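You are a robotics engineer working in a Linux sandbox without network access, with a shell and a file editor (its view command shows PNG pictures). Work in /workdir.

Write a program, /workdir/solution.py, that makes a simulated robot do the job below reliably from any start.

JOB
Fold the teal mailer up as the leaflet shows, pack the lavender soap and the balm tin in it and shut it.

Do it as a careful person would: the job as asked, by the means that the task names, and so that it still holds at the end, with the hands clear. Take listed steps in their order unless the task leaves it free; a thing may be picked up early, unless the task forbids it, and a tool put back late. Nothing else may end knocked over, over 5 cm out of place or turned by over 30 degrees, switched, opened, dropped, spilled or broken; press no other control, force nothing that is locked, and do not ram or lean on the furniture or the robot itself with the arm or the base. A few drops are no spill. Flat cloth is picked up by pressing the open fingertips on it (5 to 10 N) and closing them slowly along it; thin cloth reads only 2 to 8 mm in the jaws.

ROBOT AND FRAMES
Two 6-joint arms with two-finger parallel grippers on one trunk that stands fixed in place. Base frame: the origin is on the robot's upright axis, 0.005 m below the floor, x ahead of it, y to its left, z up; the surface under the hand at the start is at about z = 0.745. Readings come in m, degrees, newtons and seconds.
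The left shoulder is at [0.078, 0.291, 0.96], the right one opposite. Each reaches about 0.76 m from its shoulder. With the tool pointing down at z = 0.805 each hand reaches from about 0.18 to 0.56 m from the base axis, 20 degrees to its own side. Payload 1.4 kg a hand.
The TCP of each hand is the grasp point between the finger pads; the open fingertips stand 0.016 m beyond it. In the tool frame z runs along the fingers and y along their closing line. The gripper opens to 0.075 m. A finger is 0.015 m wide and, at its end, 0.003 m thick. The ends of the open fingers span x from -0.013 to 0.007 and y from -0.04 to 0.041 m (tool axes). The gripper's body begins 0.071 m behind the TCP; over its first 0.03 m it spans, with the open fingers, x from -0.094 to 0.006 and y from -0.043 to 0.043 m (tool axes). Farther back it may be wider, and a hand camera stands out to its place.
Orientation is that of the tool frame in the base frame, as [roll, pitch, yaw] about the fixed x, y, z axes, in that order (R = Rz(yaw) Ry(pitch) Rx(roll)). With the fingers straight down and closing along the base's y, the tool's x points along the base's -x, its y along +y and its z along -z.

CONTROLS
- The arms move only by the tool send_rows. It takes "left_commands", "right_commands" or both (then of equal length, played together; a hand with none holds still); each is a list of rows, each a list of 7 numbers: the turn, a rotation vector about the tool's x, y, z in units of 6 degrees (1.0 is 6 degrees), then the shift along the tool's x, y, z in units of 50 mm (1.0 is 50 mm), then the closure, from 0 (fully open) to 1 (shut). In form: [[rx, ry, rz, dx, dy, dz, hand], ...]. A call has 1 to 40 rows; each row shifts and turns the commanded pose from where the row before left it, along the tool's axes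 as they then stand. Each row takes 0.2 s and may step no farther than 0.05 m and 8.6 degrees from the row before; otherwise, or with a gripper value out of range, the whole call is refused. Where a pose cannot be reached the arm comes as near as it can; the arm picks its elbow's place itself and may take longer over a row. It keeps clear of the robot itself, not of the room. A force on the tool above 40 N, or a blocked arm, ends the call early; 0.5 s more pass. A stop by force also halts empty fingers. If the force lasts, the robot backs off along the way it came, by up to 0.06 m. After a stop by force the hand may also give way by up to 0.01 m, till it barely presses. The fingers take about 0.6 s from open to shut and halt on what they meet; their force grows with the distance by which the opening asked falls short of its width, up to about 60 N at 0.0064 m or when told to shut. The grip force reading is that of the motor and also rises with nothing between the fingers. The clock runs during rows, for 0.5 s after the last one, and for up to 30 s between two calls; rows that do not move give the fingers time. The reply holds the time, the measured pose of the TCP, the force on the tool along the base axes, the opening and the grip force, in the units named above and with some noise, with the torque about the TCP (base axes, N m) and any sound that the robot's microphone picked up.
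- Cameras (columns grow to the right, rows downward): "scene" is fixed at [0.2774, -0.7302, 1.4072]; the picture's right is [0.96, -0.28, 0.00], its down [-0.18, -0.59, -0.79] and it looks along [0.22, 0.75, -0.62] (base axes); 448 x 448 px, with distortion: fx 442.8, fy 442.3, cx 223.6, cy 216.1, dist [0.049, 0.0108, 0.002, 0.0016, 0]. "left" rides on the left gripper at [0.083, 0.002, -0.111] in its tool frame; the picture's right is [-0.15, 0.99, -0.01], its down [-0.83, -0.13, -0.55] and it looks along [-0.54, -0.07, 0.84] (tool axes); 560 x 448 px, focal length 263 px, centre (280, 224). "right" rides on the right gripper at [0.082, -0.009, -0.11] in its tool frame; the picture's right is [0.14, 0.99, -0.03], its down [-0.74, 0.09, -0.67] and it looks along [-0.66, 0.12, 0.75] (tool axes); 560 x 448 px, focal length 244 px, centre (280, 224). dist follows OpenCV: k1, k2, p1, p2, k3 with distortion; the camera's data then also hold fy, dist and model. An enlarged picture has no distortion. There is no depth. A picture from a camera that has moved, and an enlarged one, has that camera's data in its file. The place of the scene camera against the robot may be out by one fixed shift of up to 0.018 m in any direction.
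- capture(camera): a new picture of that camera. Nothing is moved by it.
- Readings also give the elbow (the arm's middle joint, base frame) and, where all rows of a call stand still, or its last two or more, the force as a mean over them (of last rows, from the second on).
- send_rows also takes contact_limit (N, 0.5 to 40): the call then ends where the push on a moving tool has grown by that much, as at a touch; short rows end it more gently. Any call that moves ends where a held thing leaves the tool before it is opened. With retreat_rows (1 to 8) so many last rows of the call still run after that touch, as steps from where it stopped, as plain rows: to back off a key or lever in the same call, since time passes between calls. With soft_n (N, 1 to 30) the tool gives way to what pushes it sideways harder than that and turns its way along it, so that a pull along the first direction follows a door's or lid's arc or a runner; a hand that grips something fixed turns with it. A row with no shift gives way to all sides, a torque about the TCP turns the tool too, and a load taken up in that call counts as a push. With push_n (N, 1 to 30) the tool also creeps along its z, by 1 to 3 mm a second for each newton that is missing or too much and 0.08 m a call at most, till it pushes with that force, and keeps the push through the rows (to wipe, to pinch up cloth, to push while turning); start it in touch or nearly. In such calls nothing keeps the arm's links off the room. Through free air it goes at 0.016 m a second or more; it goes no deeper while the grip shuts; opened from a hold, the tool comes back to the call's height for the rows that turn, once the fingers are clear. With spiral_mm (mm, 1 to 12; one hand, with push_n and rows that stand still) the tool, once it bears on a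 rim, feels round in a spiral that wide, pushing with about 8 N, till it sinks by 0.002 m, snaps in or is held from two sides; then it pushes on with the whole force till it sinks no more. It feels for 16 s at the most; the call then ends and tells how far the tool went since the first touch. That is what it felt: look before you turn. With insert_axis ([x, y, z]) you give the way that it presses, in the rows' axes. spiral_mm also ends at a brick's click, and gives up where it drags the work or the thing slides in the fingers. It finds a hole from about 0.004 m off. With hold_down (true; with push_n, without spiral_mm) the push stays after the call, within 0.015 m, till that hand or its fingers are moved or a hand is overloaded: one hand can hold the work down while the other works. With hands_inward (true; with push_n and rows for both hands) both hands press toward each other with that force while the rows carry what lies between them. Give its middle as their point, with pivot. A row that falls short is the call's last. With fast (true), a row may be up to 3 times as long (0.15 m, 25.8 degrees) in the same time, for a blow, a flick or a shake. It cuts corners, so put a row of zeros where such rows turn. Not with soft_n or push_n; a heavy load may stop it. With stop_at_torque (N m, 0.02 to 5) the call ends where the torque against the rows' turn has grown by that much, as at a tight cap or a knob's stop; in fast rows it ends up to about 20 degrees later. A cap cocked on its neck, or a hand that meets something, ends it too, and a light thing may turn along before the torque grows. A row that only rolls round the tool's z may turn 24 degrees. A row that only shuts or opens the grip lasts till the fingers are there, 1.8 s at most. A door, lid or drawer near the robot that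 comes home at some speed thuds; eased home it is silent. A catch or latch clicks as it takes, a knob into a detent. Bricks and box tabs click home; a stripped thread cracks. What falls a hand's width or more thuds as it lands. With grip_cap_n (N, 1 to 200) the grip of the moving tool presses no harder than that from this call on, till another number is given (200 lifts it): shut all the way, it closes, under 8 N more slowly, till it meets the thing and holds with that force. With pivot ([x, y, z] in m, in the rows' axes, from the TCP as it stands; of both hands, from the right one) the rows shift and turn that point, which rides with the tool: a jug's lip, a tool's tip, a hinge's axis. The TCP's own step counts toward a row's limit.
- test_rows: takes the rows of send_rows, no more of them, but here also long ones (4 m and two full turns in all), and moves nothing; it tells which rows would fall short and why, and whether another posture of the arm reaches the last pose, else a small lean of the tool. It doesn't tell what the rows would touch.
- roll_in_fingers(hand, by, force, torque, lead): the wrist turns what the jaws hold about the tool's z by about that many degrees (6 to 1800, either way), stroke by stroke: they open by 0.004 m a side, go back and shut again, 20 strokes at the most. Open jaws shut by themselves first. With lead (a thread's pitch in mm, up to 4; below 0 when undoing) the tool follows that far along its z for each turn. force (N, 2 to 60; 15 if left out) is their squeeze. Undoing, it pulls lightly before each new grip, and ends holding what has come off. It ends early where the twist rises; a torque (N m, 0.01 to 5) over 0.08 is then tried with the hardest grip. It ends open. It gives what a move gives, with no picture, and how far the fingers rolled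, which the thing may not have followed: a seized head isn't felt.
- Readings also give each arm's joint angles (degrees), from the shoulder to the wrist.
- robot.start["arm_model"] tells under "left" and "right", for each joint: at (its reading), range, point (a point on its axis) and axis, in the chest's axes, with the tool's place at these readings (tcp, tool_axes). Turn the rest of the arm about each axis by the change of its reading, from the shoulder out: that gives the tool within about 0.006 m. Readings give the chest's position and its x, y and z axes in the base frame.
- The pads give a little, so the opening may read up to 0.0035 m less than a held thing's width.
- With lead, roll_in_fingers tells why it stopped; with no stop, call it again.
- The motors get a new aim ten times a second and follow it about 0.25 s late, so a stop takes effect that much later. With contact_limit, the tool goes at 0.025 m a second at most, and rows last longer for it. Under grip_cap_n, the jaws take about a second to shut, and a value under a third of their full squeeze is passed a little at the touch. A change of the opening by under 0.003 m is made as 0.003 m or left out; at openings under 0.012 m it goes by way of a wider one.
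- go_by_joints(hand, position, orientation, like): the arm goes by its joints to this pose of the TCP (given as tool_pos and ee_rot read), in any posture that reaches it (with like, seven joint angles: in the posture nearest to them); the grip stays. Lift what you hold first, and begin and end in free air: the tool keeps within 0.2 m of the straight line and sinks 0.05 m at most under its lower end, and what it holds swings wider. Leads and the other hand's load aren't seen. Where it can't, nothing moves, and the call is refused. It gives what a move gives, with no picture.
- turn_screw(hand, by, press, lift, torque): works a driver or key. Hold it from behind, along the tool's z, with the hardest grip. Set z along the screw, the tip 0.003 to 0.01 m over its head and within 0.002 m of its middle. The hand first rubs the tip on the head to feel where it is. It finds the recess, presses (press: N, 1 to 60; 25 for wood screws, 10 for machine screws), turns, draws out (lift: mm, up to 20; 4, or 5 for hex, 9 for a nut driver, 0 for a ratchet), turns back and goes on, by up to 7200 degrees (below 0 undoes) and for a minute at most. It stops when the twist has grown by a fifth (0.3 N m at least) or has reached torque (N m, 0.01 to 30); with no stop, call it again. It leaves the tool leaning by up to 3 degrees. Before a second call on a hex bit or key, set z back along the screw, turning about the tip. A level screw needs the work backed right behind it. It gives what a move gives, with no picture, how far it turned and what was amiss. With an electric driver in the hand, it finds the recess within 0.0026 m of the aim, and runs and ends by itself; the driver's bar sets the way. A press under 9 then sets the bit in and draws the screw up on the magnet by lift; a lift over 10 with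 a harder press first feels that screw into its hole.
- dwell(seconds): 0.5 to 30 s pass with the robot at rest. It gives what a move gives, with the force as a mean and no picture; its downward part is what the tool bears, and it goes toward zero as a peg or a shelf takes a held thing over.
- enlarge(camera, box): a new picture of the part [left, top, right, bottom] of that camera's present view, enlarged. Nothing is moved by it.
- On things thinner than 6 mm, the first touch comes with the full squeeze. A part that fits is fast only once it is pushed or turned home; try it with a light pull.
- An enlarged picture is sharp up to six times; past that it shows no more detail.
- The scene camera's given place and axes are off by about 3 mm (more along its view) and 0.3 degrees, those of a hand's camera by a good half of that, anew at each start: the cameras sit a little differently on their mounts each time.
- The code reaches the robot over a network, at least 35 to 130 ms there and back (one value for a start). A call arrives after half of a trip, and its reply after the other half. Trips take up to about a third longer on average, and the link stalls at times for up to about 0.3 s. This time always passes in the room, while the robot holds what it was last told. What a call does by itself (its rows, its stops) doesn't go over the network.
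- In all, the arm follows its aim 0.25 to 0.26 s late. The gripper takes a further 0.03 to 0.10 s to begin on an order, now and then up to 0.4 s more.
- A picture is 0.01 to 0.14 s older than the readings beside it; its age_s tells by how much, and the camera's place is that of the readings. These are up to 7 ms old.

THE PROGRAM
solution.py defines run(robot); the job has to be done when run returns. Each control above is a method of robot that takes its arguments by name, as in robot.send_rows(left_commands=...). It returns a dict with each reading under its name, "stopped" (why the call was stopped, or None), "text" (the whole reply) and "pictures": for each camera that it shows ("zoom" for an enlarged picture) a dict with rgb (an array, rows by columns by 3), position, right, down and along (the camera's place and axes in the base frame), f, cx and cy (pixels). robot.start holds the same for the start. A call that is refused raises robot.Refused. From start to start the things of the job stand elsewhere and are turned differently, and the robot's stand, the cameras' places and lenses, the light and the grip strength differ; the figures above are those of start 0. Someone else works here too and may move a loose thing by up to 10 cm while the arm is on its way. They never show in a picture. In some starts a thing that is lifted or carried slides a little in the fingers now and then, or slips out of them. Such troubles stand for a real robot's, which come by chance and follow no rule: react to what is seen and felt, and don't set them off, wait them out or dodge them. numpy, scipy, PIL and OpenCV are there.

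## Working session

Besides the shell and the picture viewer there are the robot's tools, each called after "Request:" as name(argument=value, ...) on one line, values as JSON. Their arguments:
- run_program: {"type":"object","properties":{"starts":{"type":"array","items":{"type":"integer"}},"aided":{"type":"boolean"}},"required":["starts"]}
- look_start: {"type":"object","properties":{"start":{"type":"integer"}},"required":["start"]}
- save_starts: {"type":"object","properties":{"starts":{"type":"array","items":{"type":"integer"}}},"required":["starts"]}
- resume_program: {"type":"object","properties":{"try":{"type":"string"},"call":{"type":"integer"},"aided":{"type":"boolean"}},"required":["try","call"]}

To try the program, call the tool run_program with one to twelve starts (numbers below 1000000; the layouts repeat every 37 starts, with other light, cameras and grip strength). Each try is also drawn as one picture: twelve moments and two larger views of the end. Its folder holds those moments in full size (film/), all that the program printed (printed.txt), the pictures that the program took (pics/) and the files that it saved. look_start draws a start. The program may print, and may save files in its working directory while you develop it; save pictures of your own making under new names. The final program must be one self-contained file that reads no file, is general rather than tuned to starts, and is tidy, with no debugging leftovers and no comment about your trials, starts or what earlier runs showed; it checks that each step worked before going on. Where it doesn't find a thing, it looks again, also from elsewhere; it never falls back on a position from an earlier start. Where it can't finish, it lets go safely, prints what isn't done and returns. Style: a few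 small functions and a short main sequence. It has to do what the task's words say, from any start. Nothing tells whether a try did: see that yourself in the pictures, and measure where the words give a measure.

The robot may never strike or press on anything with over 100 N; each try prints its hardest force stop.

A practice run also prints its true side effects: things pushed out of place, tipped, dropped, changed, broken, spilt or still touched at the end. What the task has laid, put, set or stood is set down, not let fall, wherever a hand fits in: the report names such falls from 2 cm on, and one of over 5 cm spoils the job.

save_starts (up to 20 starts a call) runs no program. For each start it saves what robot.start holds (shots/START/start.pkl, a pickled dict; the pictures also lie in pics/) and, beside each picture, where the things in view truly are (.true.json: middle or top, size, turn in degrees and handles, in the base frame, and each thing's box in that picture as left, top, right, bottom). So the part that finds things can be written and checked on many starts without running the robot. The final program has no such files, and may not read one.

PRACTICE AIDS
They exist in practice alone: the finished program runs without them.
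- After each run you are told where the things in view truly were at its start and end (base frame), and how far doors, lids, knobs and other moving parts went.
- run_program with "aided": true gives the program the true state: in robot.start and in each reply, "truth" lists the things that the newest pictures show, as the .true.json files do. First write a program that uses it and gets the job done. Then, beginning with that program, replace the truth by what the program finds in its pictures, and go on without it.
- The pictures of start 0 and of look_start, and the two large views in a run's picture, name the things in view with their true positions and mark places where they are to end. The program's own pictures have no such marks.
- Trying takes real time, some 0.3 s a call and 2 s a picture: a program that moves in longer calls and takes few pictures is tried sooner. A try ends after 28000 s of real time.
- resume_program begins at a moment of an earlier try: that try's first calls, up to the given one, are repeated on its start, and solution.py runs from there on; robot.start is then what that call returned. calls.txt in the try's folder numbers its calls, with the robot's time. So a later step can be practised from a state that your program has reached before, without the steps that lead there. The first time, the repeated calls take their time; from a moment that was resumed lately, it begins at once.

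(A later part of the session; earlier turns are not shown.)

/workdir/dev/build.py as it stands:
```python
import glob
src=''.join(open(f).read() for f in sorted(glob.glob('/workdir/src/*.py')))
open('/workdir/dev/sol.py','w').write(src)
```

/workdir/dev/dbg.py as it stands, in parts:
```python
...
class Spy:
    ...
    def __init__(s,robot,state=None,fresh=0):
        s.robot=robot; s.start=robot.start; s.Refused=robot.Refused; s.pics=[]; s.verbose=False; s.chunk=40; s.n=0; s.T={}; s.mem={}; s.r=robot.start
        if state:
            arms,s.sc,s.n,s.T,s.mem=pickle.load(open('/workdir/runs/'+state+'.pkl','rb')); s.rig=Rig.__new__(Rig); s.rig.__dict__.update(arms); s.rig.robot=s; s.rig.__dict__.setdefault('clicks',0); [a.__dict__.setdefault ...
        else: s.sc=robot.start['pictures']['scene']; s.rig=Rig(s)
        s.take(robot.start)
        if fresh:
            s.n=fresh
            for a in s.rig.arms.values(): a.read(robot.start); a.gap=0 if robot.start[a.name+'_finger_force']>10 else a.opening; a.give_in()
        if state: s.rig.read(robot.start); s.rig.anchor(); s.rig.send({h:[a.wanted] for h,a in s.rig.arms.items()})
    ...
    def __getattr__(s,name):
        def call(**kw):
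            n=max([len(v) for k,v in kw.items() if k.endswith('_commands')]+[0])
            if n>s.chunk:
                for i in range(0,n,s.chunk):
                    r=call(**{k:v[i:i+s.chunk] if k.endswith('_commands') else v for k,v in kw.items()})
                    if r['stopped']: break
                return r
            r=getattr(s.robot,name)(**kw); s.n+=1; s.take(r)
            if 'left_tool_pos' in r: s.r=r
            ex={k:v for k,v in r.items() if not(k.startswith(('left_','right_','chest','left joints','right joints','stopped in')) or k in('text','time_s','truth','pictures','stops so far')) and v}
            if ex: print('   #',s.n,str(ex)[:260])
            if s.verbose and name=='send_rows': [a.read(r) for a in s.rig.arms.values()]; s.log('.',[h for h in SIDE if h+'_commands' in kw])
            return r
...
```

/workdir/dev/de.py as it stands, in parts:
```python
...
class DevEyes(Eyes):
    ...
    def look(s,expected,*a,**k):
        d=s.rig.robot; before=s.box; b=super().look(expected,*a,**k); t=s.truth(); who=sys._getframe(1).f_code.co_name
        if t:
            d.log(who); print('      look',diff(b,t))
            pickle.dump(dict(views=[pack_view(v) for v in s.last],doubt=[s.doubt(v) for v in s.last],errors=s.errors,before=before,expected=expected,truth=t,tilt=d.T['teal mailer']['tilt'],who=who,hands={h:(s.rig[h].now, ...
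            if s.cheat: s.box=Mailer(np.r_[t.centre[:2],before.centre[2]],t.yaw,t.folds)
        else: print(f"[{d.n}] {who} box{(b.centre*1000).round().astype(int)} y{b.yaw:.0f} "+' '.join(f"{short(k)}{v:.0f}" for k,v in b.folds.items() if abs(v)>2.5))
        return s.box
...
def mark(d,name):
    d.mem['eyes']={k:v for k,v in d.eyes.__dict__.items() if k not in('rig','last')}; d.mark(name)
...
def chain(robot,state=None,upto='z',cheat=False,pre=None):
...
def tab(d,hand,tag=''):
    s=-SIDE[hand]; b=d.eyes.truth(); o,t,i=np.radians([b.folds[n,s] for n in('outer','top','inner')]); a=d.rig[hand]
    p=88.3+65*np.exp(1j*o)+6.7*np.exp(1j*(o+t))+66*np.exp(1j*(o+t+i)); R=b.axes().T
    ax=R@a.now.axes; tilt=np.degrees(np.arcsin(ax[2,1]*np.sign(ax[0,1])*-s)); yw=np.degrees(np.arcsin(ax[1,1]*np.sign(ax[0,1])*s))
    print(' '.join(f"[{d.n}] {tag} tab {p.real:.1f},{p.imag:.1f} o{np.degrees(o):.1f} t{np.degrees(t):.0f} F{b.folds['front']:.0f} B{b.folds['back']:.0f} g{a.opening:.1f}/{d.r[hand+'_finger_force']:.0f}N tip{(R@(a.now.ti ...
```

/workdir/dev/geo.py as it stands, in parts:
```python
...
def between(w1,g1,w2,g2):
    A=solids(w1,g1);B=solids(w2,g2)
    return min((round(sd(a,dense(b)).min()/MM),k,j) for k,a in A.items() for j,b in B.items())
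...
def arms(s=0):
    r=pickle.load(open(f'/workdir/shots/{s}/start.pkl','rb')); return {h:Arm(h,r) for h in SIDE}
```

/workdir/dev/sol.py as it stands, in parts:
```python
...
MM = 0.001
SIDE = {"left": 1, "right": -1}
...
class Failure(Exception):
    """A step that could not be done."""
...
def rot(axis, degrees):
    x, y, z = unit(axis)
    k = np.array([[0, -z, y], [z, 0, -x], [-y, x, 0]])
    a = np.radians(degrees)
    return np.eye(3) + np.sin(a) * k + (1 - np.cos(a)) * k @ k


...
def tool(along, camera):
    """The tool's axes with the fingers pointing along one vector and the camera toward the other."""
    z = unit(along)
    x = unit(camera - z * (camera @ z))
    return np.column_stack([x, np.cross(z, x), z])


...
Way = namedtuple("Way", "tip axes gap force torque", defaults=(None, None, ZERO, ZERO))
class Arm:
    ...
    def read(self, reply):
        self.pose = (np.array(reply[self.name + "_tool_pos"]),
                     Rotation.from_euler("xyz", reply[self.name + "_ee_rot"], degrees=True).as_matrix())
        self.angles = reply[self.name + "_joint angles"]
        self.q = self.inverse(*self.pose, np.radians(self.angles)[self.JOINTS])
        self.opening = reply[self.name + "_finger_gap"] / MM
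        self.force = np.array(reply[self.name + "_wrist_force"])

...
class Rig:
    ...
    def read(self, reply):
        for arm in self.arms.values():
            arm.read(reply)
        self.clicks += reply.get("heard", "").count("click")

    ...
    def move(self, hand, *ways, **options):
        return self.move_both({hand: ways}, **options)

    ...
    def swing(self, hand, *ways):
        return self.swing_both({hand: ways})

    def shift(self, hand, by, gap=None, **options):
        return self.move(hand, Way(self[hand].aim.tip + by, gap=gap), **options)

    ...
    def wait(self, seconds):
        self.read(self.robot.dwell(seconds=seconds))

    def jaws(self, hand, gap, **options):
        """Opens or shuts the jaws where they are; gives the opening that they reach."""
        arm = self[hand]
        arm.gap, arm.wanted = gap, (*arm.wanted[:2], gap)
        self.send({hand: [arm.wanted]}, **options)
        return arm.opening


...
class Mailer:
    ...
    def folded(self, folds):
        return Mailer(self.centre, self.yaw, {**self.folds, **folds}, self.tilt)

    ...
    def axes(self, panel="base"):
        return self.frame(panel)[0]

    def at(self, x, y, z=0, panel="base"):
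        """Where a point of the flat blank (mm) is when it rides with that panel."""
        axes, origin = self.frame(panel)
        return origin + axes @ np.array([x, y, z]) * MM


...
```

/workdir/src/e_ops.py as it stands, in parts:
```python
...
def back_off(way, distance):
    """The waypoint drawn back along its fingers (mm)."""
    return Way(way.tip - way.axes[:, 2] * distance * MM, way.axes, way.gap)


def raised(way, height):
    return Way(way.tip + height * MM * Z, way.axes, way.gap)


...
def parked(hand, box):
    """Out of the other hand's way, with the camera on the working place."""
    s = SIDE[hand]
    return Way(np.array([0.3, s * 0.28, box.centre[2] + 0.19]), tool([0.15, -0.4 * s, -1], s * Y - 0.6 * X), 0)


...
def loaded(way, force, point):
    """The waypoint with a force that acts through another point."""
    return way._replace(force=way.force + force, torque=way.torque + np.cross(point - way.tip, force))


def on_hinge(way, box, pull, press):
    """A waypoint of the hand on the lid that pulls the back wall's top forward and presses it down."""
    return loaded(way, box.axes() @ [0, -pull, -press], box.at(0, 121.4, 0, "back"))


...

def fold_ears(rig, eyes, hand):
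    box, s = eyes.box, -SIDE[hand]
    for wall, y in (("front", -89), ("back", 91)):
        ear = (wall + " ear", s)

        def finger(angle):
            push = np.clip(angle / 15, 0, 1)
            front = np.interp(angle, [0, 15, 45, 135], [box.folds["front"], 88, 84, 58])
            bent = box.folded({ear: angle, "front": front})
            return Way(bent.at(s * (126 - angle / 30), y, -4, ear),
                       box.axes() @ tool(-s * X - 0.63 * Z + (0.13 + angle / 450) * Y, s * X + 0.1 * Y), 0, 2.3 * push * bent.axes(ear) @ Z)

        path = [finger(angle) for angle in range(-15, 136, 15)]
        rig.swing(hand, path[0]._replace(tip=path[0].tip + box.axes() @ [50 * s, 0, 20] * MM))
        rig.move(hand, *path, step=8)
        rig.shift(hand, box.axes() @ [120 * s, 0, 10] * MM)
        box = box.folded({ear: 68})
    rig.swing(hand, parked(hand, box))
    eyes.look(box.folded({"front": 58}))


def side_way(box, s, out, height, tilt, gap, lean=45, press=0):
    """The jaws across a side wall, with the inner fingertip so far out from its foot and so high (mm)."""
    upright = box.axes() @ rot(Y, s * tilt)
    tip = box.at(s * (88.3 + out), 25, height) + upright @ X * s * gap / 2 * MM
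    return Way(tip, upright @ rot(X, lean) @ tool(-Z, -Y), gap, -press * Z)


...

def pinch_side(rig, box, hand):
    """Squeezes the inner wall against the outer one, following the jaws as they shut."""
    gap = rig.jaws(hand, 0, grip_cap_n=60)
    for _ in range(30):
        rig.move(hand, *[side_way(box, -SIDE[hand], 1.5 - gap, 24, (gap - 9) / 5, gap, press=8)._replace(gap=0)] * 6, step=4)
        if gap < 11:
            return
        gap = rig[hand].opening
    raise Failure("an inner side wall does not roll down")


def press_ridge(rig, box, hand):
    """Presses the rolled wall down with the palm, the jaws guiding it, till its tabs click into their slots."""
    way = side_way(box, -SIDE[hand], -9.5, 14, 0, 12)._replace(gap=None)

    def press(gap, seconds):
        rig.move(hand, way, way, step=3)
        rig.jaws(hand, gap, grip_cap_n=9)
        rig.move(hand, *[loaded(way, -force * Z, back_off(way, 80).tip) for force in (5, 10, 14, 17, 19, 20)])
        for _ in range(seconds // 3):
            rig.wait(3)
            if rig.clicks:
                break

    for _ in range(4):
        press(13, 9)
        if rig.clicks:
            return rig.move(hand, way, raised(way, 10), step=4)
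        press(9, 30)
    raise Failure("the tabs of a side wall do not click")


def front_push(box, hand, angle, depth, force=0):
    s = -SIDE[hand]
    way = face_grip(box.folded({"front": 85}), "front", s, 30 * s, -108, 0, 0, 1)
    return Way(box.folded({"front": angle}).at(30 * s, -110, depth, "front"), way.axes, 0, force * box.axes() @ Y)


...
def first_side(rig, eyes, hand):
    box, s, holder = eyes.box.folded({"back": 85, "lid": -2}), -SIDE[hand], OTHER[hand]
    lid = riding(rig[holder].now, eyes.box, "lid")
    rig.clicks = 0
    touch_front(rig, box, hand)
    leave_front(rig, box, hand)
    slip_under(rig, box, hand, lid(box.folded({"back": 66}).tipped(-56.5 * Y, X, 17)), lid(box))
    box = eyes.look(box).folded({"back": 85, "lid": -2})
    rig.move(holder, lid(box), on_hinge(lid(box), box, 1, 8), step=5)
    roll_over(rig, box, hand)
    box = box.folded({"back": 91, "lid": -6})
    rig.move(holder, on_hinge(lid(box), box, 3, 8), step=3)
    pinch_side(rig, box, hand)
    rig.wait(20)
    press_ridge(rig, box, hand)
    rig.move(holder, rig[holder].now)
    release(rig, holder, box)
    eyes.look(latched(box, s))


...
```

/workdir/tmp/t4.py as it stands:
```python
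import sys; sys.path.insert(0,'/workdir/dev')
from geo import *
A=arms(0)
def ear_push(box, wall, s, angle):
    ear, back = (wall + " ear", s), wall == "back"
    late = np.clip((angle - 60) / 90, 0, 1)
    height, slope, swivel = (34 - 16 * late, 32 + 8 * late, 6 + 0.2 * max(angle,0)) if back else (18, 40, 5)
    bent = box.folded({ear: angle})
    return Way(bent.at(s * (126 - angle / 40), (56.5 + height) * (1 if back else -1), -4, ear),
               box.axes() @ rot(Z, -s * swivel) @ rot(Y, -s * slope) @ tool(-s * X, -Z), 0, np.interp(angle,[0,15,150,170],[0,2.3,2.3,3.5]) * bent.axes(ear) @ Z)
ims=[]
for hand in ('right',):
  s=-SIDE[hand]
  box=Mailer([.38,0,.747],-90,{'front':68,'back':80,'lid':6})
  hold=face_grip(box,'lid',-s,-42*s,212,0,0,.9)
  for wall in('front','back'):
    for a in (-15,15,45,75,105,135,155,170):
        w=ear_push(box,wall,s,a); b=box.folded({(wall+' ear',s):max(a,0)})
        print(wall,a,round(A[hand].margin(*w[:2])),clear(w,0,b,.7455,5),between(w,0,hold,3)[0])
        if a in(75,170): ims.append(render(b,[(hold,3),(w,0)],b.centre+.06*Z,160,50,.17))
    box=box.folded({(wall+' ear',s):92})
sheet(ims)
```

View /workdir/tmp/a.png

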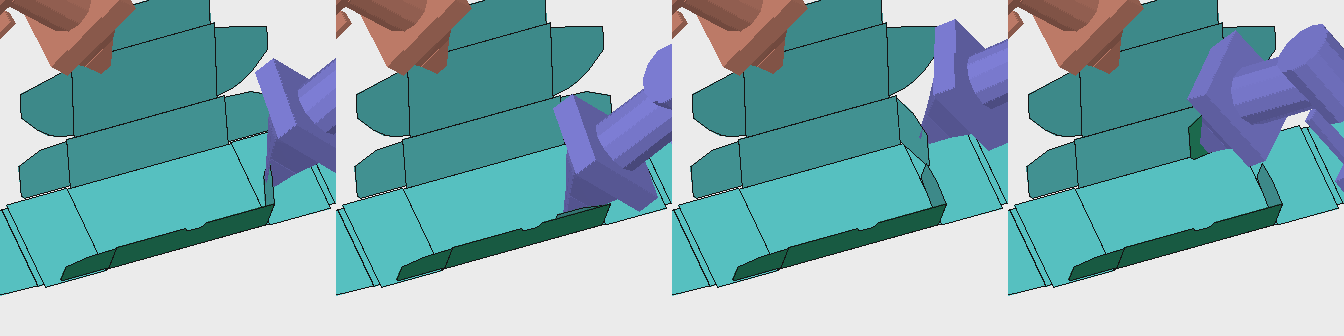

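```bash
cd /workdir && python3 - <<'E'
p='src/e_ops.py'; s=open(p).read()
a=s.index('def fold_ears'); b=s.index('def side_way')
s=s[:a]+'''def ear_push(box, wall, s, angle):
    """The fingertips on an ear's outer face, low enough not to push its wall over."""
    ear = (wall + " ear", s)
    first, last = {"front": [(-76, 40, 10, 22), (-75, 40, -8, 0)], "back": [(91, 32, 7, 0), (82, 38, 38, 10)]}[wall]
    y, slope, swivel, tilt = np.add(first, np.subtract(last, first) * max(angle, 0) / 170)
    bent = box.folded({ear: angle, "front": np.interp(angle, [0, 15, 60, 150], [box.folds["front"], 80, 78, 66])})
    return Way(bent.at(s * (126 - angle / 40), y, -4, ear),
               box.axes() @ rot(X, tilt) @ rot(Z, -s * swivel) @ rot(Y, -s * slope) @ tool(-s * X, -Z), 0,
               np.interp(angle, [0, 15, 140, 170], [0, 2.3, 2.3, 3.5]) * bent.axes(ear) @ Z)


def fold_ears(rig, eyes, hand):
    box, s = eyes.box, -SIDE[hand]
    for wall in ("back", "front"):
        path = [ear_push(box, wall, s, angle) for angle in range(-20, 171, 10)]
        rig.swing(hand, path[0]._replace(tip=path[0].tip + box.axes() @ [50 * s, 0, 25] * MM))
        rig.move(hand, *path, path[-1], step=8)
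        rig.move(hand, *[Way(box.at(s * x, 12 * (wall == "back") - 26 * (wall == "front"), z)) for x, z in ((65, 28), (110, 36), (170, 50))])
        box = box.folded({(wall + " ear", s): 90})
    rig.swing(hand, parked(hand, box))
    eyes.look(box.folded({"front": 65}))


'''+s[b:]
open(p,'w').write(s)
E
python3 dev/build.py; cd tmp; sed -i '/^def ear_push/,/^ims/{/^ims/!d}; s/in(.front.,.back.):/in("back","front"):/' t4.py; python3 t4.py | sed -E "s/'[fF]-?1:(front|back) ear\+ -?[0-9]',? ?//g"
```

```text
back -15 31 ['F1:wing+ 2', 'F-1:wing+ 3'] 124
back 15 33 [] 126
back 45 38 [] 121
back 75 33 [] 110
back 105 30 [] 98
back 135 31 [] 84
back 155 32 ['cam:inner+ 5'] 74
back 170 34 ['f-1:back 4', 'cam:table 5', 'cam:inner+ 2'] 70
front -15 3 ['cam:table -1'] 136
front 15 11 [] 128
front 45 20 [] 114
front 75 29 [] 96
front 105 35 [] 78
front 135 40 [] 78
front 155 41 [] 85
front 170 40 ['f1:front 3', ] 88
```

```bash
cd /workdir && python3 - <<'E'
p='src/e_ops.py'; s=open(p).read()
s=s.replace('[(-76, 40, 10, 22), (-75, 40, -8, 0)], "back": [(91, 32, 7, 0), (82, 38, 38, 10)]','[(-78, 42, 6, 16), (-75, 40, -8, 0)], "back": [(90, 32, 7, 0), (84, 42, 38, 9)]')
s=s.replace('''        rig.move(hand, *path, path[-1], step=8)
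        rig.move(hand, *[Way(box.at(s * x, 12 * (wall == "back") - 26 * (wall == "front"), z)) for x, z in ((65, 28), (110, 36), (170, 50))])
''','''        rig.move(hand, *path, path[-1], step=8)
        rig.move(hand, *[Way(*way[:2]) for way in path[-2:7:-2]])
        rig.shift(hand, box.axes() @ [80 * s, 0, 20] * MM)
''')
a=s.index('def pinch_side'); b=s.index('def front_push')
s=s[:a]+'''def pinch_side(rig, box, hand):
    """Squeezes the inner wall against the outer one, following the jaws as they shut."""
    gap = rig.jaws(hand, 0, grip_cap_n=60)
    for _ in range(30):
        rig.move(hand, *[side_way(box, -SIDE[hand], 1.5 - gap, 24, (gap - 9) / 5, gap, press=8)._replace(gap=0)] * 6, step=4)
        if gap < 11:
            return
        gap = rig[hand].opening
    raise Failure("an inner side wall does not roll down")


def press_ridge(rig, box, hand):
    """Presses the rolled wall down with the palm, the jaws guiding it, till its tabs click into their slots."""
    way = side_way(box, -SIDE[hand], -9.5, 14, 0, 12)._replace(gap=None)

    def press(*forces):
        rig.move(hand, *[loaded(way, -force * Z, back_off(way, 80).tip) for force in forces], step=1.5)
        rig.wait(3)

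    for attempt in range(6):
        rig.move(hand, rig[hand].now, step=3)
        rig.jaws(hand, 12)
        press(0, *range(0, 23, 2))
        if rig.clicks:
            press(24, 26, 28)
            return rig.move(hand, way, raised(way, 10), step=4)
        rig.jaws(hand, 8 - attempt / 2)
        for force in range(24, 31):
            if not rig.clicks:
                press(force)
    raise Failure("the tabs of a side wall do not click")


'''+s[b:]
s=s.replace("on_hinge(lid(box), box, 3, 8), step=3)","on_hinge(lid(box), box, 3, 14), on_hinge(lid(box), box, 7, 14), step=3)")
s=s.replace("    rig.wait(20)\n","    rig.wait(30)\n")
open(p,'w').write(s)
p='dev/de.py'; s=open(p).read()
s+='''
def tabtrace(d,*names,chunk=40):
    for n in names:
        def w(rig,box,hand,*a,f=getattr(sol,n),n=n):
            old=d.chunk; d.chunk=chunk; d.hook=lambda:tab(d,hand,n[:5])
            try: return f(rig,box,hand,*a)
            finally: d.hook=None; d.chunk=old
        setattr(sol,n,w)
'''
open(p,'w').write(s)
p='dev/dbg.py'; s=open(p).read()
s=s.replace("            return r\n        return call","            if s.hook and name in('send_rows','dwell'): [a.read(r) for a in s.rig.arms.values()]; s.hook()\n            return r\n        return call").replace("s.verbose=False;","s.verbose=False; s.hook=None;")
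open(p,'w').write(s)
E
python3 dev/build.py; cd tmp; python3 t4.py | sed -E "s/'[fF]-?1:(front|back) ear\+ -?[0-9]',? ?//g" | grep -v "\[\]"; cat > ../solution.py <<'E'
import sys; sys.path.insert(0,'/workdir/dev')
from de import *
def run(robot):
    chain(robot,'083_start4/c','f',cheat=True,pre=lambda d:(tabtrace(d,'roll_over',chunk=20),tabtrace(d,'pinch_side','press_ridge')))
E
```

```text
back -15 31 ['F1:wing+ 2', 'F-1:wing+ 3', 'plate:wing+ 5'] 124
back 155 36 ['plate:lid 5'] 68
back 170 37 ['f-1:back 4', 'plate:lid 0', 'plate:wing+ 2'] 60
front 170 40 ['f1:front 3', ] 88
```

Request:
resume_program(try="083_start4", call=167, aided=true)

```text
start 4: the program ran to its end; ended at 640 s after 200 calls; force stops 0; side effects: gift lid is still touched; gift flap is still touched; gift left side is still touched; gift left inner is still touched; gift left roll is still touched; picture: runs/086_start4/film.png
truly, at the start (base frame, m): teal mailer middle [0.373, -0.005, 0.741], turned 58.0 degrees; lavender soap middle [0.335, -0.278, 0.75], turned 53.0 degrees; teal mailer inside top [0.369, -0.003, 0.742], turned 58.0 degrees; balm tin middle [0.356, 0.276, 0.749], turned -57.0 degrees; teal mailer right back ear middle [0.357, 0.134, 0.741], turned to 0.0 degrees (shut 90.0, open 0.0); teal mailer left front ear middle [0.388, -0.145, 0.741], turned to -0.0 degrees (shut 90.0, open 0.0); teal mailer left wall top middle [0.289, -0.138, 0.741], turned to 0.0 degrees (shut 90.0, open 0.0); teal mailer left inner wall middle [0.27, -0.168, 0.741], turned to 0.0 degrees (shut 90.0, open 0.0); teal mailer left outer wall middle [0.308, -0.108, 0.741], turned to -0.0 degrees (shut 90.0, open 0.0); teal mailer right lid wing middle [0.277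, 0.174, 0.741], turned to 0.0 degrees (shut 90.0, open 0.0); teal mailer right outer wall middle [0.437, 0.097, 0.741], turned to -0.0 degrees (shut 90.0, open 0.0); teal mailer right wall top middle [0.456, 0.127, 0.741], turned to 0.0 degrees (shut 90.0, open 0.0); teal mailer right inner wall middle [0.475, 0.157, 0.741], turned to 0.0 degrees (shut 90.0, open 0.0); teal mailer back wall middle [0.297, 0.042, 0.741], turned to -0.0 degrees (shut 90.0, open 0.0); teal mailer lid middle [0.223, 0.089, 0.741], turned to -0.0 degrees (shut 90.0, open 0.0); teal mailer front wall middle [0.448, -0.053, 0.741], turned to 0.0 degrees (shut 90.0, open 0.0)
truly, at the end (base frame, m): teal mailer middle [0.367, -0.014, 0.741], turned -92.0 degrees; lavender soap middle [0.462, -0.372, 0.75], turned 0.0 degrees; teal mailer inside top [0.371, -0.014, 0.742], turned -92.0 degrees; balm tin middle [0.464, 0.38, 0.749], turned -58.0 degrees; teal mailer left back ear middle [0.401, 0.07, 0.771], turned to 89.6 degrees (shut 90.0, open 0.0); teal mailer left outer wall middle [0.37, 0.074, 0.773], turned to 90.0 degrees (shut 90.0, open 0.0); teal mailer left inner wall middle [0.37, 0.068, 0.776], turned to 110.8 degrees (shut 90.0, open 0.0); teal mailer left wall top middle [0.37, 0.071, 0.807], turned to 69.3 degrees (shut 90.0, open 0.0); teal mailer left front ear middle [0.335, 0.072, 0.775], turned to 89.5 degrees (shut 90.0, open 0.0); teal mailer right lid wing middle [0.423, -0.117, 0.861], turned to 0.4 degrees (shut 90.0, open 0.0); teal mailer tuck flap middle [0.434, -0.016, 0.944], turned to -0.3 degrees (shut 90.0, open 0.0); teal mailer lid middle [0.427, -0.016, 0.86], turned to -6.0 degrees (shut 90.0, open 0.0); teal mailer back wall middle [0.423, -0.016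, 0.773], turned to 91.3 degrees (shut 90.0, open 0.0); teal mailer left lid wing middle [0.431, 0.085, 0.861], turned to -0.2 degrees (shut 90.0, open 0.0); teal mailer front wall middle [0.307, -0.012, 0.773], turned to 82.4 degrees (shut 90.0, open 0.0); teal mailer right back ear middle [0.395, -0.1, 0.771], turned to 90.3 degrees (shut 90.0, open 0.0)
truly, parts that move: teal mailer right back ear turns from 90 (shut) to 0 (open) degrees: 0 at the start, -1.3 to 172 on the way, 90.3 at the end; teal mailer left front ear turns from 90 (shut) to 0 (open) degrees: -0 at the start, -1.2 to 172 on the way, 89.5 at the end; teal mailer left wall top turns from 90 (shut) to 0 (open) degrees: 0 at the start, -0.1 to 69.9 on the way, 69.3 at the end; teal mailer left inner wall turns from 90 (shut) to 0 (open) degrees: 0 at the start, -0.1 to 124.8 on the way, 110.8 at the end; teal mailer left outer wall turns from 90 (shut) to 0 (open) degrees: -0 at the start, -0 to 95.1 on the way, 90 at the end; teal mailer right lid wing turns from 90 (shut) to 0 (open) degrees: 0 at the start, 0 to 0.4 on the way, 0.4 at the end; teal mailer right outer wall turns from 90 (shut) to 0 (open) degrees: -0 at the start, -0 to 0.8 on the way, 0.3 at the end; teal mailer right wall top turns from 90 (shut) to 0 (open) degrees: 0 at the start, 0 to 0 on the way, -0 at the end
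```

```bash
cd /workdir && dev/lg
```

```text
=== 086_start4
[174] square_up box[375 2 742] y-89 t1 F71 B80 L6 | d[ 1.3 2.4 -1. ] dy0.4 
[178] square_up box[374 0 741] y-89 F71 B81 L6 | d[-0.4 -0.1 0. ] dy0.1 
[190] fold_ears box[380 0 741] y-88 F56 B78 L11 | d[0.7 0.2 0. ] dy0.3 
[202] square_up box[382 1 741] y-90 F56 B78 L10 | d[-0.8 0.5 0. ] dy0.0 
[206] square_up box[382 1 741] y-91 F56 B78 L10 | d[-0.7 0.2 0. ] dy0.0 
[218] fold_ears box[385 -2 741] y-90 F56 B76 L13 | d[-0.8 -0.5 -0. ] dy-0.0 w+-3/0 <d 218>
[234] first_side box[373 -12 743] y-91 t1 F73 B76 L7 o-6 t-3 i-3 | d[-1.9 -1. -2. ] dy-0.3 o+4/0
[237] roll_ tab 71.2,135.8 o90.7 t7 F73 B75 g0.2/0N tip[84 27 110] tilt24,0 f[2 -1 0] y-90
[238] roll_ tab 44.0,126.3 o95.1 t17 F73 B75 g74.8/0N tip[97 31 95] tilt25,0 f[1 0 1] y-90
[239] roll_ tab 28.8,27.0 o94.3 t37 F72 B74 g52.4/1N tip[66 27 34] tilt14,1 f[0 0 4] y-90
[240] roll_ tab 39.2,19.6 o92.2 t36 F71 B73 g44.2/5N tip[69 25 29] tilt9,0 f[2 -4 10] y-90
[243] pinch tab 51.2,13.7 o89.7 t35 F72 B74 g31.9/52N tip[76 25 27] tilt7,-1 f[2 -3 9] y-91
[244] pinch tab 54.2,11.5 o89.8 t39 F72 B74 g29.5/51N tip[77 25 25] tilt4,-1 f[2 -4 15] y-91
[245] pinch tab 54.8,11.2 o89.7 t40 F72 B75 g29.0/48N tip[77 25 26] tilt3,-1 f[1 -4 11] y-91
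[246] pinch tab 57.1,9.9 o89.8 t41 F73 B76 g26.8/48N tip[79 25 25] tilt3,-0 f[1 -2 10] y-91
[247] pinch tab 61.3,7.8 o89.9 t44 F74 B76 g23.1/51N tip[80 25 25] tilt2,-0 f[-1 0 7] y-91
[248] pinch tab 62.5,7.2 o89.9 t45 F74 B77 g22.2/46N tip[80 26 26] tilt2,-0 f[-1 1 5] y-91
[249] pinch tab 68.5,5.1 o89.9 t49 F75 B78 g17.6/44N tip[82 25 25] tilt1,-0 f[1 2 5] y-91
[250] pinch tab 79.6,3.1 o90.5 t52 F76 B79 g9.7/45N tip[85 25 25] tilt0,-1 f[1 2 3] y-91
[251] pinch tab 81.8,2.8 o90.4 t55 F76 B79 g8.1/58N tip[86 24 25] tilt-0,-0 f[-1 2 3] y-92
[253] press tab 82.0,2.5 o90.4 t58 F81 B82 g8.1/58N tip[86 26 26] tilt-0,-0 f[-1 1 -1] y-91
[254] press tab 78.2,2.8 o90.4 t56 F81 B91 g11.9/1N tip[85 24 25] tilt-0,0 f[0 1 0] y-92
[255] press tab 78.9,2.0 o90.0 t64 F82 B91 g11.9/1N tip[87 25 15] tilt-1,-1 f[0 -4 26] y-92
[256] press tab 79.0,1.5 o89.8 t69 F82 B91 g11.7/1N tip[87 25 15] tilt-0,-1 f[0 -4 25] y-92
[257] press tab 82.0,1.3 o90.0 t70 F82 B91 g9.0/20N tip[89 25 14] tilt-1,-1 f[5 -6 28] y-92
[258] press tab 82.0,1.3 o90.0 t70 F82 B91 g9.0/20N tip[90 24 12] tilt-1,-1 f[4 -6 29] y-92
[259] press tab 82.1,1.3 o90.0 t70 F82 B91 g8.8/20N tip[90 24 12] tilt-1,-1 f[3 -5 26] y-92
[260] press tab 82.1,1.3 o90.0 t70 F82 B91 g8.8/20N tip[90 23 12] tilt-1,-1 f[2 -4 27] y-92
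[261] press tab 82.0,1.3 o90.0 t70 F82 B91 g8.8/20N tip[90 23 11] tilt-1,-1 f[2 -5 27] y-92
[262] press tab 82.0,1.3 o90.0 t70 F82 B91 g8.8/20N tip[90 22 11] tilt-1,-1 f[2 -4 28] y-92
[263] press tab 82.0,1.3 o90.0 t70 F82 B91 g8.8/20N tip[90 23 11] tilt-1,-1 f[1 -4 28] y-92
[264] press tab 82.0,1.3 o90.0 t70 F82 B91 g8.8/20N tip[91 22 11] tilt-1,-1 f[3 -5 29] y-92
[265] press tab 82.1,1.3 o90.0 t70 F82 B91 g8.8/20N tip[91 22 11] tilt-1,-1 f[1 -4 29] y-92
[266] press tab 82.1,1.3 o90.0 t70 F82 B91 g8.8/21N tip[90 22 11] tilt-1,-1 f[3 -5 31] y-92
[267] press tab 82.0,1.3 o90.0 t70 F82 B91 g8.8/20N tip[90 22 11] tilt-1,-1 f[1 -4 30] y-92
[268] press tab 82.0,1.3 o90.0 t70 F82 B91 g8.8/20N tip[91 22 11] tilt-1,-1 f[2 -4 32] y-92
[269] press tab 82.1,1.3 o90.0 t70 F82 B91 g8.8/20N tip[91 22 11] tilt-1,-1 f[3 -5 31] y-92
[270] press tab 82.1,1.3 o90.0 t70 F82 B91 g8.8/20N tip[91 22 10] tilt-1,-1 f[2 -6 33] y-92
[271] press tab 82.0,1.3 o90.0 t70 F82 B91 g8.8/20N tip[91 22 10] tilt-1,-1 f[3 -5 33] y-92
[272] press tab 82.1,1.3 o90.0 t70 F82 B91 g8.8/20N tip[87 27 18] tilt-0,-1 f[2 -2 13] y-92
[273] press tab 79.0,1.5 o89.8 t69 F82 B91 g12.1/0N tip[86 27 18] tilt-0,-1 f[0 1 4] y-92
[274] press tab 78.7,1.5 o89.8 t70 F82 B91 g12.1/1N tip[87 25 14] tilt-0,-1 f[2 -4 27] y-92
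[275] press tab 78.7,1.5 o89.8 t70 F82 B91 g12.1/1N tip[87 25 15] tilt-0,-1 f[1 -4 25] y-92
[276] press tab 82.1,1.3 o90.0 t70 F82 B91 g8.8/27N tip[88 25 15] tilt-1,-1 f[4 -6 27] y-92
[277] press tab 82.1,1.3 o90.0 t70 F82 B91 g8.8/26N tip[89 23 12] tilt-1,-1 f[4 -5 27] y-92
[278] press tab 82.1,1.3 o90.0 t70 F82 B91 g8.8/26N tip[89 23 12] tilt-1,-1 f[3 -6 27] y-92
[279] press tab 82.1,1.3 o90.0 t70 F82 B91 g8.8/26N tip[89 23 11] tilt-1,-1 f[2 -5 27] y-92
[280] press tab 82.1,1.3 o90.0 t70 F82 B91 g8.8/26N tip[89 23 11] tilt-1,-1 f[4 -5 27] y-92
[281] press tab 82.1,1.3 o90.0 t70 F82 B91 g8.8/26N tip[89 23 11] tilt-1,-1 f[3 -5 28] y-92
[282] press tab 82.1,1.3 o90.0 t70 F82 B91 g8.8/26N tip[89 23 11] tilt-1,-1 f[3 -5 29] y-92
[283] press tab 82.1,1.3 o90.0 t70 F82 B91 g8.8/26N tip[90 22 11] tilt-1,-1 f[3 -4 28] y-92
[284] press tab 82.1,1.3 o90.0 t70 F82 B91 g8.8/26N tip[90 22 11] tilt-1,-1 f[2 -4 29] y-92
[285] press tab 82.1,1.3 o90.0 t70 F82 B91 g8.8/26N tip[90 22 11] tilt-1,-1 f[3 -4 30] y-92
[286] press tab 82.1,1.3 o90.0 t70 F82 B91 g8.8/26N tip[90 22 11] tilt-1,-1 f[3 -5 30] y-92
[287] press tab 82.1,1.3 o90.0 t70 F82 B91 g8.8/27N tip[90 21 10] tilt-1,-1 f[2 -4 31] y-92
[288] press tab 82.0,1.3 o90.0 t70 F82 B91 g8.8/26N tip[91 22 10] tilt-1,-1 f[2 -4 30] y-92
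[289] press tab 82.0,1.3 o90.0 t70 F82 B91 g8.8/26N tip[91 21 10] tilt-1,-1 f[3 -5 33] y-92
[290] press tab 82.0,1.3 o90.0 t70 F82 B91 g8.8/27N tip[91 21 10] tilt-1,-1 f[4 -4 32] y-92
[291] press tab 82.0,1.3 o90.0 t70 F82 B91 g8.8/26N tip[87 27 18] tilt-1,-1 f[3 -1 15] y-92
[292] press tab 79.2,1.5 o89.9 t68 F82 B91 g11.9/0N tip[85 27 18] tilt-1,-1 f[0 1 5] y-92
[293] press tab 78.9,1.4 o89.8 t70 F82 B91 g12.1/2N tip[86 25 15] tilt-1,-1 f[2 -4 26] y-92
[294] press tab 78.9,1.4 o89.8 t70 F82 B91 g12.1/1N tip[86 25 16] tilt-0,-1 f[1 -3 26] y-92
[295] press tab 82.1,1.4 o90.0 t69 F82 B91 g8.6/39N tip[87 25 15] tilt-1,-1 f[3 -7 27] y-92
[296] press tab 82.1,1.4 o90.0 t69 F82 B91 g8.6/38N tip[89 24 13] tilt-1,-1 f[4 -6 28] y-92
[297] press tab 82.1,1.4 o90.0 t69 F82 B91 g8.6/38N tip[89 24 13] tilt-1,-1 f[4 -6 26] y-92
[298] press tab 82.1,1.4 o90.0 t69 F82 B91 g8.6/38N tip[89 23 12] tilt-1,-1 f[3 -4 27] y-92
[299] press tab 82.1,1.4 o90.0 t69 F82 B91 g8.6/38N tip[89 23 12] tilt-1,-1 f[3 -7 26] y-92
[300] press tab 82.1,1.4 o90.0 t69 F82 B91 g8.6/38N tip[89 23 11] tilt-1,-1 f[2 -5 28] y-92
[301] press tab 82.1,1.4 o90.0 t69 F82 B91 g8.6/38N tip[89 23 11] tilt-1,-1 f[2 -5 27] y-92
[302] press tab 82.1,1.4 o90.0 t69 F82 B91 g8.6/38N tip[89 23 11] tilt-1,-1 f[1 -5 28] y-92
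[303] press tab 82.1,1.4 o90.0 t69 F82 B91 g8.6/38N tip[89 23 11] tilt-1,-1 f[1 -5 27] y-92
[304] press tab 82.1,1.4 o90.0 t69 F82 B91 g8.6/38N tip[89 23 11] tilt-1,-1 f[2 -5 29] y-92
[305] press tab 82.1,1.4 o90.0 t69 F82 B91 g8.6/38N tip[89 23 11] tilt-1,-1 f[2 -4 29] y-92
[306] press tab 82.1,1.4 o90.0 t69 F82 B91 g8.6/38N tip[90 22 11] tilt-1,-1 f[4 -6 32] y-92
[307] press tab 82.1,1.4 o90.0 t69 F82 B91 g8.6/38N tip[90 22 10] tilt-1,-1 f[3 -4 29] y-92
[308] press tab 82.1,1.4 o90.0 t69 F82 B91 g8.6/38N tip[90 22 10] tilt-1,-1 f[2 -5 32] y-92
[309] press tab 82.1,1.4 o90.0 t69 F82 B91 g8.6/38N tip[90 22 10] tilt-1,-1 f[4 -4 30] y-92
[310] press tab 82.0,1.4 o90.0 t69 F82 B91 g8.8/38N tip[86 28 18] tilt-0,-1 f[3 -2 14] y-92
[311] press tab 79.1,1.6 o89.9 t68 F82 B91 g11.9/1N tip[85 28 19] tilt-0,-1 f[-1 1 5] y-92
[312] press tab 79.0,1.4 o89.8 t70 F82 B91 g11.9/1N tip[86 25 15] tilt-0,-1 f[2 -3 26] y-92
[313] press tab 79.0,1.4 o89.8 t70 F82 B91 g11.9/1N tip[86 25 15] tilt-0,-1 f[2 -4 26] y-92
[314] press tab 82.1,1.3 o90.0 t70 F82 B91 g8.8/38N tip[87 26 15] tilt-1,-1 f[5 -5 27] y-92
[315] press tab 82.1,1.3 o90.0 t70 F82 B91 g8.8/38N tip[88 25 14] tilt-1,-1 f[3 -4 28] y-92
[316] press tab 82.1,1.3 o90.0 t70 F82 B91 g8.8/38N tip[88 25 13] tilt-1,-1 f[3 -4 28] y-92
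[317] press tab 82.1,1.3 o90.0 t70 F82 B91 g8.8/38N tip[89 24 12] tilt-1,-1 f[4 -5 28] y-92
[318] press tab 82.1,1.3 o90.0 t70 F82 B91 g8.8/38N tip[89 24 12] tilt-1,-1 f[3 -5 28] y-92
[319] press tab 82.1,1.3 o90.0 t70 F82 B91 g8.8/37N tip[89 23 11] tilt-1,-1 f[3 -3 29] y-92
[320] press tab 82.1,1.3 o90.0 t70 F82 B91 g8.8/38N tip[89 23 11] tilt-1,-1 f[3 -4 28] y-92
[321] press tab 82.1,1.3 o90.0 t70 F82 B91 g8.8/38N tip[89 23 11] tilt-1,-1 f[3 -4 28] y-92
[322] press tab 82.1,1.3 o90.0 t70 F82 B91 g8.8/37N tip[89 23 11] tilt-1,-1 f[3 -5 29] y-92
[323] press tab 82.1,1.3 o90.0 t70 F82 B91 g8.8/37N tip[91 21 10] tilt-1,-1 f[1 -4 29] y-92
[324] press tab 82.1,1.3 o90.0 t70 F82 B91 g8.8/37N tip[92 21 10] tilt-1,-1 f[3 -4 29] y-92
[325] press tab 82.1,1.3 o90.0 t70 F82 B91 g8.8/38N tip[91 22 10] tilt-1,-1 f[2 -4 30] y-92
[326] press tab 82.1,1.3 o90.0 t70 F82 B91 g8.8/38N tip[91 23 10] tilt-1,-1 f[2 -3 30] y-92
[327] press tab 82.1,1.3 o90.0 t70 F82 B91 g8.8/38N tip[92 22 10] tilt-1,-1 f[3 -3 30] y-92
[328] press tab 82.1,1.3 o90.0 t70 F82 B91 g8.8/38N tip[92 22 10] tilt-1,-1 f[3 -4 30] y-92
[329] press tab 82.1,1.3 o90.0 t70 F82 B91 g8.8/37N tip[87 28 18] tilt-0,-1 f[3 -2 14] y-92
[330] press tab 79.2,1.5 o89.9 t69 F82 B91 g11.7/0N tip[86 29 19] tilt-0,-1 f[0 0 6] y-92
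[331] press tab 79.0,1.4 o89.8 t70 F82 B91 g11.9/1N tip[87 27 16] tilt-0,-1 f[1 -2 25] y-92
[332] press tab 79.0,1.4 o89.8 t70 F82 B91 g11.9/1N tip[87 26 16] tilt-0,-1 f[1 -3 24] y-92
[333] press tab 82.1,1.4 o90.0 t69 F82 B91 g8.8/42N tip[88 27 16] tilt-0,-1 f[3 -6 26] y-92
[334] press tab 82.1,1.4 o90.0 t69 F82 B91 g8.8/42N tip[89 25 14] tilt-1,-1 f[3 -6 27] y-92
[335] press tab 82.1,1.4 o90.0 t69 F82 B91 g8.6/42N tip[89 25 13] tilt-1,-1 f[2 -6 25] y-92
[336] press tab 82.1,1.4 o90.0 t69 F82 B91 g8.6/42N tip[90 24 12] tilt-1,-2 f[3 -5 27] y-92
[337] press tab 82.1,1.4 o90.0 t69 F82 B91 g8.6/42N tip[90 24 12] tilt-1,-2 f[3 -5 26] y-92
[338] press tab 82.1,1.4 o90.0 t69 F82 B91 g8.6/42N tip[90 24 11] tilt-1,-1 f[3 -3 26] y-92
[339] press tab 82.1,1.4 o90.0 t69 F82 B91 g8.6/42N tip[90 24 11] tilt-1,-1 f[1 -4 25] y-92
[340] press tab 82.1,1.4 o90.0 t69 F82 B91 g8.6/42N tip[90 24 11] tilt-1,-1 f[3 -4 29] y-92
[341] press tab 82.1,1.4 o90.0 t69 F82 B91 g8.6/43N tip[90 24 11] tilt-1,-1 f[2 -4 27] y-92
[342] press tab 82.1,1.4 o90.0 t69 F82 B91 g8.6/42N tip[91 23 11] tilt-1,-1 f[3 -3 27] y-92
[343] press tab 82.1,1.4 o90.0 t69 F82 B91 g8.6/42N tip[91 23 11] tilt-1,-1 f[2 -4 28] y-92
[344] press tab 82.1,1.4 o90.0 t69 F82 B91 g8.6/43N tip[90 23 11] tilt-1,-1 f[3 -5 30] y-92
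[345] press tab 82.1,1.4 o90.0 t69 F82 B91 g8.6/42N tip[90 23 11] tilt-1,-1 f[3 -5 28] y-92
[346] press tab 82.1,1.4 o90.0 t69 F82 B91 g8.6/43N tip[91 22 10] tilt-1,-1 f[2 -5 30] y-92
[347] press tab 82.1,1.4 o90.0 t69 F82 B91 g8.6/42N tip[92 22 10] tilt-1,-1 f[2 -3 29] y-92
[348] press tab 82.0,1.4 o90.0 t69 F82 B91 g8.6/42N tip[87 28 18] tilt-0,-2 f[2 -1 7] y-92
[349] press tab 79.1,1.6 o89.9 t68 F82 B91 g11.7/1N tip[86 29 19] tilt-0,-1 f[-1 1 3] y-92
[350] press tab 79.0,1.4 o89.8 t70 F82 B91 g11.9/1N tip[87 26 16] tilt-0,-1 f[2 -3 24] y-92
[351] press tab 79.0,1.4 o89.8 t70 F82 B91 g11.9/1N tip[87 26 16] tilt-0,-1 f[2 -3 25] y-92
[352] press tab 82.1,1.4 o90.0 t69 F82 B91 g8.8/40N tip[88 26 15] tilt-0,-1 f[3 -6 26] y-92
[353] press tab 82.1,1.4 o90.0 t69 F82 B91 g8.8/40N tip[89 25 13] tilt-1,-1 f[3 -7 27] y-92
[354] press tab 82.1,1.4 o90.0 t69 F82 B91 g8.8/40N tip[89 25 13] tilt-1,-1 f[2 -4 26] y-92
[355] press tab 82.1,1.4 o90.0 t69 F82 B91 g8.8/41N tip[89 25 12] tilt-1,-1 f[2 -4 26] y-92
[356] press tab 82.1,1.4 o90.0 t69 F82 B91 g8.8/40N tip[89 25 12] tilt-1,-1 f[3 -3 26] y-92
[357] press tab 82.1,1.4 o90.0 t69 F82 B91 g8.8/40N tip[90 24 11] tilt-1,-1 f[3 -4 27] y-92
[358] press tab 82.1,1.4 o90.0 t69 F82 B91 g8.8/41N tip[90 24 11] tilt-1,-1 f[1 -4 26] y-92
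[359] press tab 82.1,1.4 o90.0 t69 F82 B91 g8.8/40N tip[91 23 11] tilt-1,-1 f[4 -4 29] y-92
[360] press tab 82.0,1.4 o90.0 t69 F82 B91 g8.8/40N tip[90 24 11] tilt-1,-1 f[2 -3 27] y-92
[361] press tab 82.0,1.4 o90.0 t69 F82 B91 g8.8/40N tip[91 23 11] tilt-1,-1 f[2 -4 27] y-92
[362] press tab 82.0,1.4 o90.0 t69 F82 B91 g8.8/40N tip[90 23 11] tilt-1,-1 f[2 -4 27] y-92
[363] press tab 82.0,1.4 o90.0 t69 F82 B91 g8.8/40N tip[90 24 11] tilt-1,-1 f[1 -5 28] y-92
[364] press tab 82.0,1.4 o90.0 t69 F82 B91 g8.8/40N tip[90 24 11] tilt-1,-1 f[2 -3 28] y-92
[365] press tab 82.0,1.4 o90.0 t69 F82 B91 g8.8/40N tip[91 23 10] tilt-1,-1 f[2 -4 30] y-92
[366] press tab 82.1,1.4 o90.0 t69 F82 B91 g8.8/40N tip[91 23 10] tilt-1,-1 f[1 -4 28] y-92
EXC Failure('the tabs of a side wall do not click') ['<lambda>:58', 'first_side:1046', 'w:80', 'press_ridge:1011']
[366] exc box[367 -14 741] y-92 l[-87 28 5] e[-3 -6 -4] f[-1 -4 28] g8.8 r[62 62 140] e[6 -13 -5] f[1 5 16] g2.2 F82 B91 L-6 t-69 i-111
```

```bash
cd /workdir
python3 - <<'E'
p='dev/de.py'; s=open(p).read()
s=s.replace("""    ax=R@a.now.axes;""","""    key=np.array([p.real/.3,p.imag/.25,b.folds['front']/2,b.folds['back']/2,a.opening/.5,a.force[2]/10])
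    if np.abs(key-d.mem.get('tab',0)).max()<1 and not tag.startswith('!'): return
    d.mem['tab']=key
    ax=R@a.now.axes;""")
s=s.replace(" tilt{tilt:.0f},{yw:.0f} f"," f").replace(" y{b.yaw:.0f}\".split()).replace('[ ','['))","\".split()).replace('[ ','['))")
open(p,'w').write(s)
E
cat > solution.py <<'E'
import sys; sys.path.insert(0,'/workdir/dev')
from de import *
def pre(d):
    def pr(rig,box,hand):
        d.eyes.box=box; mark(d,'p'); exp(d,box,hand); raise Failure('stop')
    sol.press_ridge=pr
def exp(d,box,hand):
    rig=d.rig
    way = side_way(box, -SIDE[hand], -9.5, 14, 0, 12)._replace(gap=None)
    def press(*forces): rig.move(hand, *[loaded(way, -force * Z, back_off(way, 80).tip) for force in forces], step=1.5)
    rig.move(hand,rig[hand].now); rig.jaws(hand,13); tab(d,hand,'13')
    for g in (10.4,10,9.6,9.2,8.8):
        rig.move(hand,raised(way,9),step=2); rig.jaws(hand,14); rig.jaws(hand,g); rig.wait(1); tab(d,hand,f'!gap{g}')
        press(*range(0,21,2)); rig.wait(3); tab(d,hand,'!20')
        press(22,24,26,28); rig.wait(6); tab(d,hand,'!28')
        if rig.clicks: break
    rig.wait(6); tab(d,hand,'!28'); rig.jaws(hand,14); rig.wait(3); tab(d,hand,'!loose'); press(10,0); rig.move(hand,raised(way,12)); tab(d,hand,'!up')
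def run(robot):
    chain(robot,'086_start4/d','e',cheat=True,pre=pre)
E
```

```text
(no output)
```

Request:
resume_program(try="086_start4", call=218, aided=true)

```text
start 4: the program ran to its end; ended at 498 s after 82 calls; force stops 0; side effects: gift lid is still touched; gift flap is still touched; gift left inner is still touched; picture: runs/087_start4/film.png
truly, at the start (base frame, m): teal mailer middle [0.373, -0.005, 0.741], turned 58.0 degrees; lavender soap middle [0.335, -0.278, 0.75], turned 53.0 degrees; teal mailer inside top [0.369, -0.003, 0.742], turned 58.0 degrees; balm tin middle [0.356, 0.276, 0.749], turned -57.0 degrees; teal mailer right back ear middle [0.357, 0.134, 0.741], turned to 0.0 degrees (shut 90.0, open 0.0); teal mailer left front ear middle [0.388, -0.145, 0.741], turned to -0.0 degrees (shut 90.0, open 0.0); teal mailer left wall top middle [0.289, -0.138, 0.741], turned to 0.0 degrees (shut 90.0, open 0.0); teal mailer left inner wall middle [0.27, -0.168, 0.741], turned to 0.0 degrees (shut 90.0, open 0.0); teal mailer left outer wall middle [0.308, -0.108, 0.741], turned to -0.0 degrees (shut 90.0, open 0.0); teal mailer right lid wing middle [0.277, 0.174, 0.741], turned to 0.0 degrees (shut 90.0, open 0.0); teal mailer right outer wall middle [0.437, 0.097, 0.741], turned to -0.0 degrees (shut 90.0, open 0.0); teal mailer right wall top middle [0.456, 0.127, 0.741], turned to 0.0 degrees (shut 90.0, open 0.0); teal mailer right inner wall middle [0.475, 0.157, 0.741], turned to 0.0 degrees (shut 90.0, open 0.0); teal mailer back wall middle [0.297, 0.042, 0.741], turned to -0.0 degrees (shut 90.0, open 0.0); teal mailer lid middle [0.223, 0.089, 0.741], turned to -0.0 degrees (shut 90.0, open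 0.0); teal mailer front wall middle [0.448, -0.053, 0.741], turned to 0.0 degrees (shut 90.0, open 0.0)
truly, at the end (base frame, m): teal mailer middle [0.362, -0.012, 0.741], turned -91.0 degrees; lavender soap middle [0.462, -0.372, 0.75], turned 0.0 degrees; teal mailer inside top [0.366, -0.012, 0.742], turned -91.0 degrees; balm tin middle [0.464, 0.38, 0.749], turned -58.0 degrees; teal mailer left back ear middle [0.394, 0.072, 0.771], turned to 89.5 degrees (shut 90.0, open 0.0); teal mailer left inner wall middle [0.363, 0.067, 0.777], turned to 108.7 degrees (shut 90.0, open 0.0); teal mailer left outer wall middle [0.363, 0.076, 0.773], turned to 89.7 degrees (shut 90.0, open 0.0); teal mailer left wall top middle [0.363, 0.073, 0.807], turned to 65.2 degrees (shut 90.0, open 0.0); teal mailer right lid wing middle [0.42, -0.114, 0.861], turned to 0.4 degrees (shut 90.0, open 0.0); teal mailer left front ear middle [0.327, 0.074, 0.775], turned to 89.6 degrees (shut 90.0, open 0.0); teal mailer tuck flap middle [0.432, -0.013, 0.943], turned to -0.3 degrees (shut 90.0, open 0.0); teal mailer lid middle [0.423, -0.013, 0.86], turned to -7.5 degrees (shut 90.0, open 0.0); teal mailer back wall middle [0.417, -0.013, 0.773], turned to 91.3 degrees (shut 90.0, open 0.0); teal mailer left lid wing middle [0.425, 0.088, 0.86], turned to -0.4 degrees (shut 90.0, open 0.0); teal mailer front wall middle [0.301, -0.011, 0.773], turned to 81.9 degrees (shut 90.0, open 0.0); teal mailer right back ear middle [0.391, -0.097, 0.771], turned to 90.3 degrees (shut 90.0, open 0.0)
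truly, parts that move: teal mailer right back ear turns from 90 (shut) to 0 (open) degrees: 0 at the start, -1.3 to 172 on the way, 90.3 at the end; teal mailer left front ear turns from 90 (shut) to 0 (open) degrees: -0 at the start, -1 to 172 on the way, 89.6 at the end; teal mailer left wall top turns from 90 (shut) to 0 (open) degrees: 0 at the start, 0 to 70.8 on the way, 65.2 at the end; teal mailer left inner wall turns from 90 (shut) to 0 (open) degrees: 0 at the start, 0 to 123.8 on the way, 108.7 at the end; teal mailer left outer wall turns from 90 (shut) to 0 (open) degrees: -0 at the start, -0 to 94.8 on the way, 89.7 at the end; teal mailer right lid wing turns from 90 (shut) to 0 (open) degrees: 0 at the start, 0 to 0.4 on the way, 0.4 at the end; teal mailer right outer wall turns from 90 (shut) to 0 (open) degrees: -0 at the start, -0 to 0.7 on the way, 0.3 at the end; teal mailer right wall top turns from 90 (shut) to 0 (open) degrees: 0 at the start, 0 to 0 on the way, -0 at the end
```

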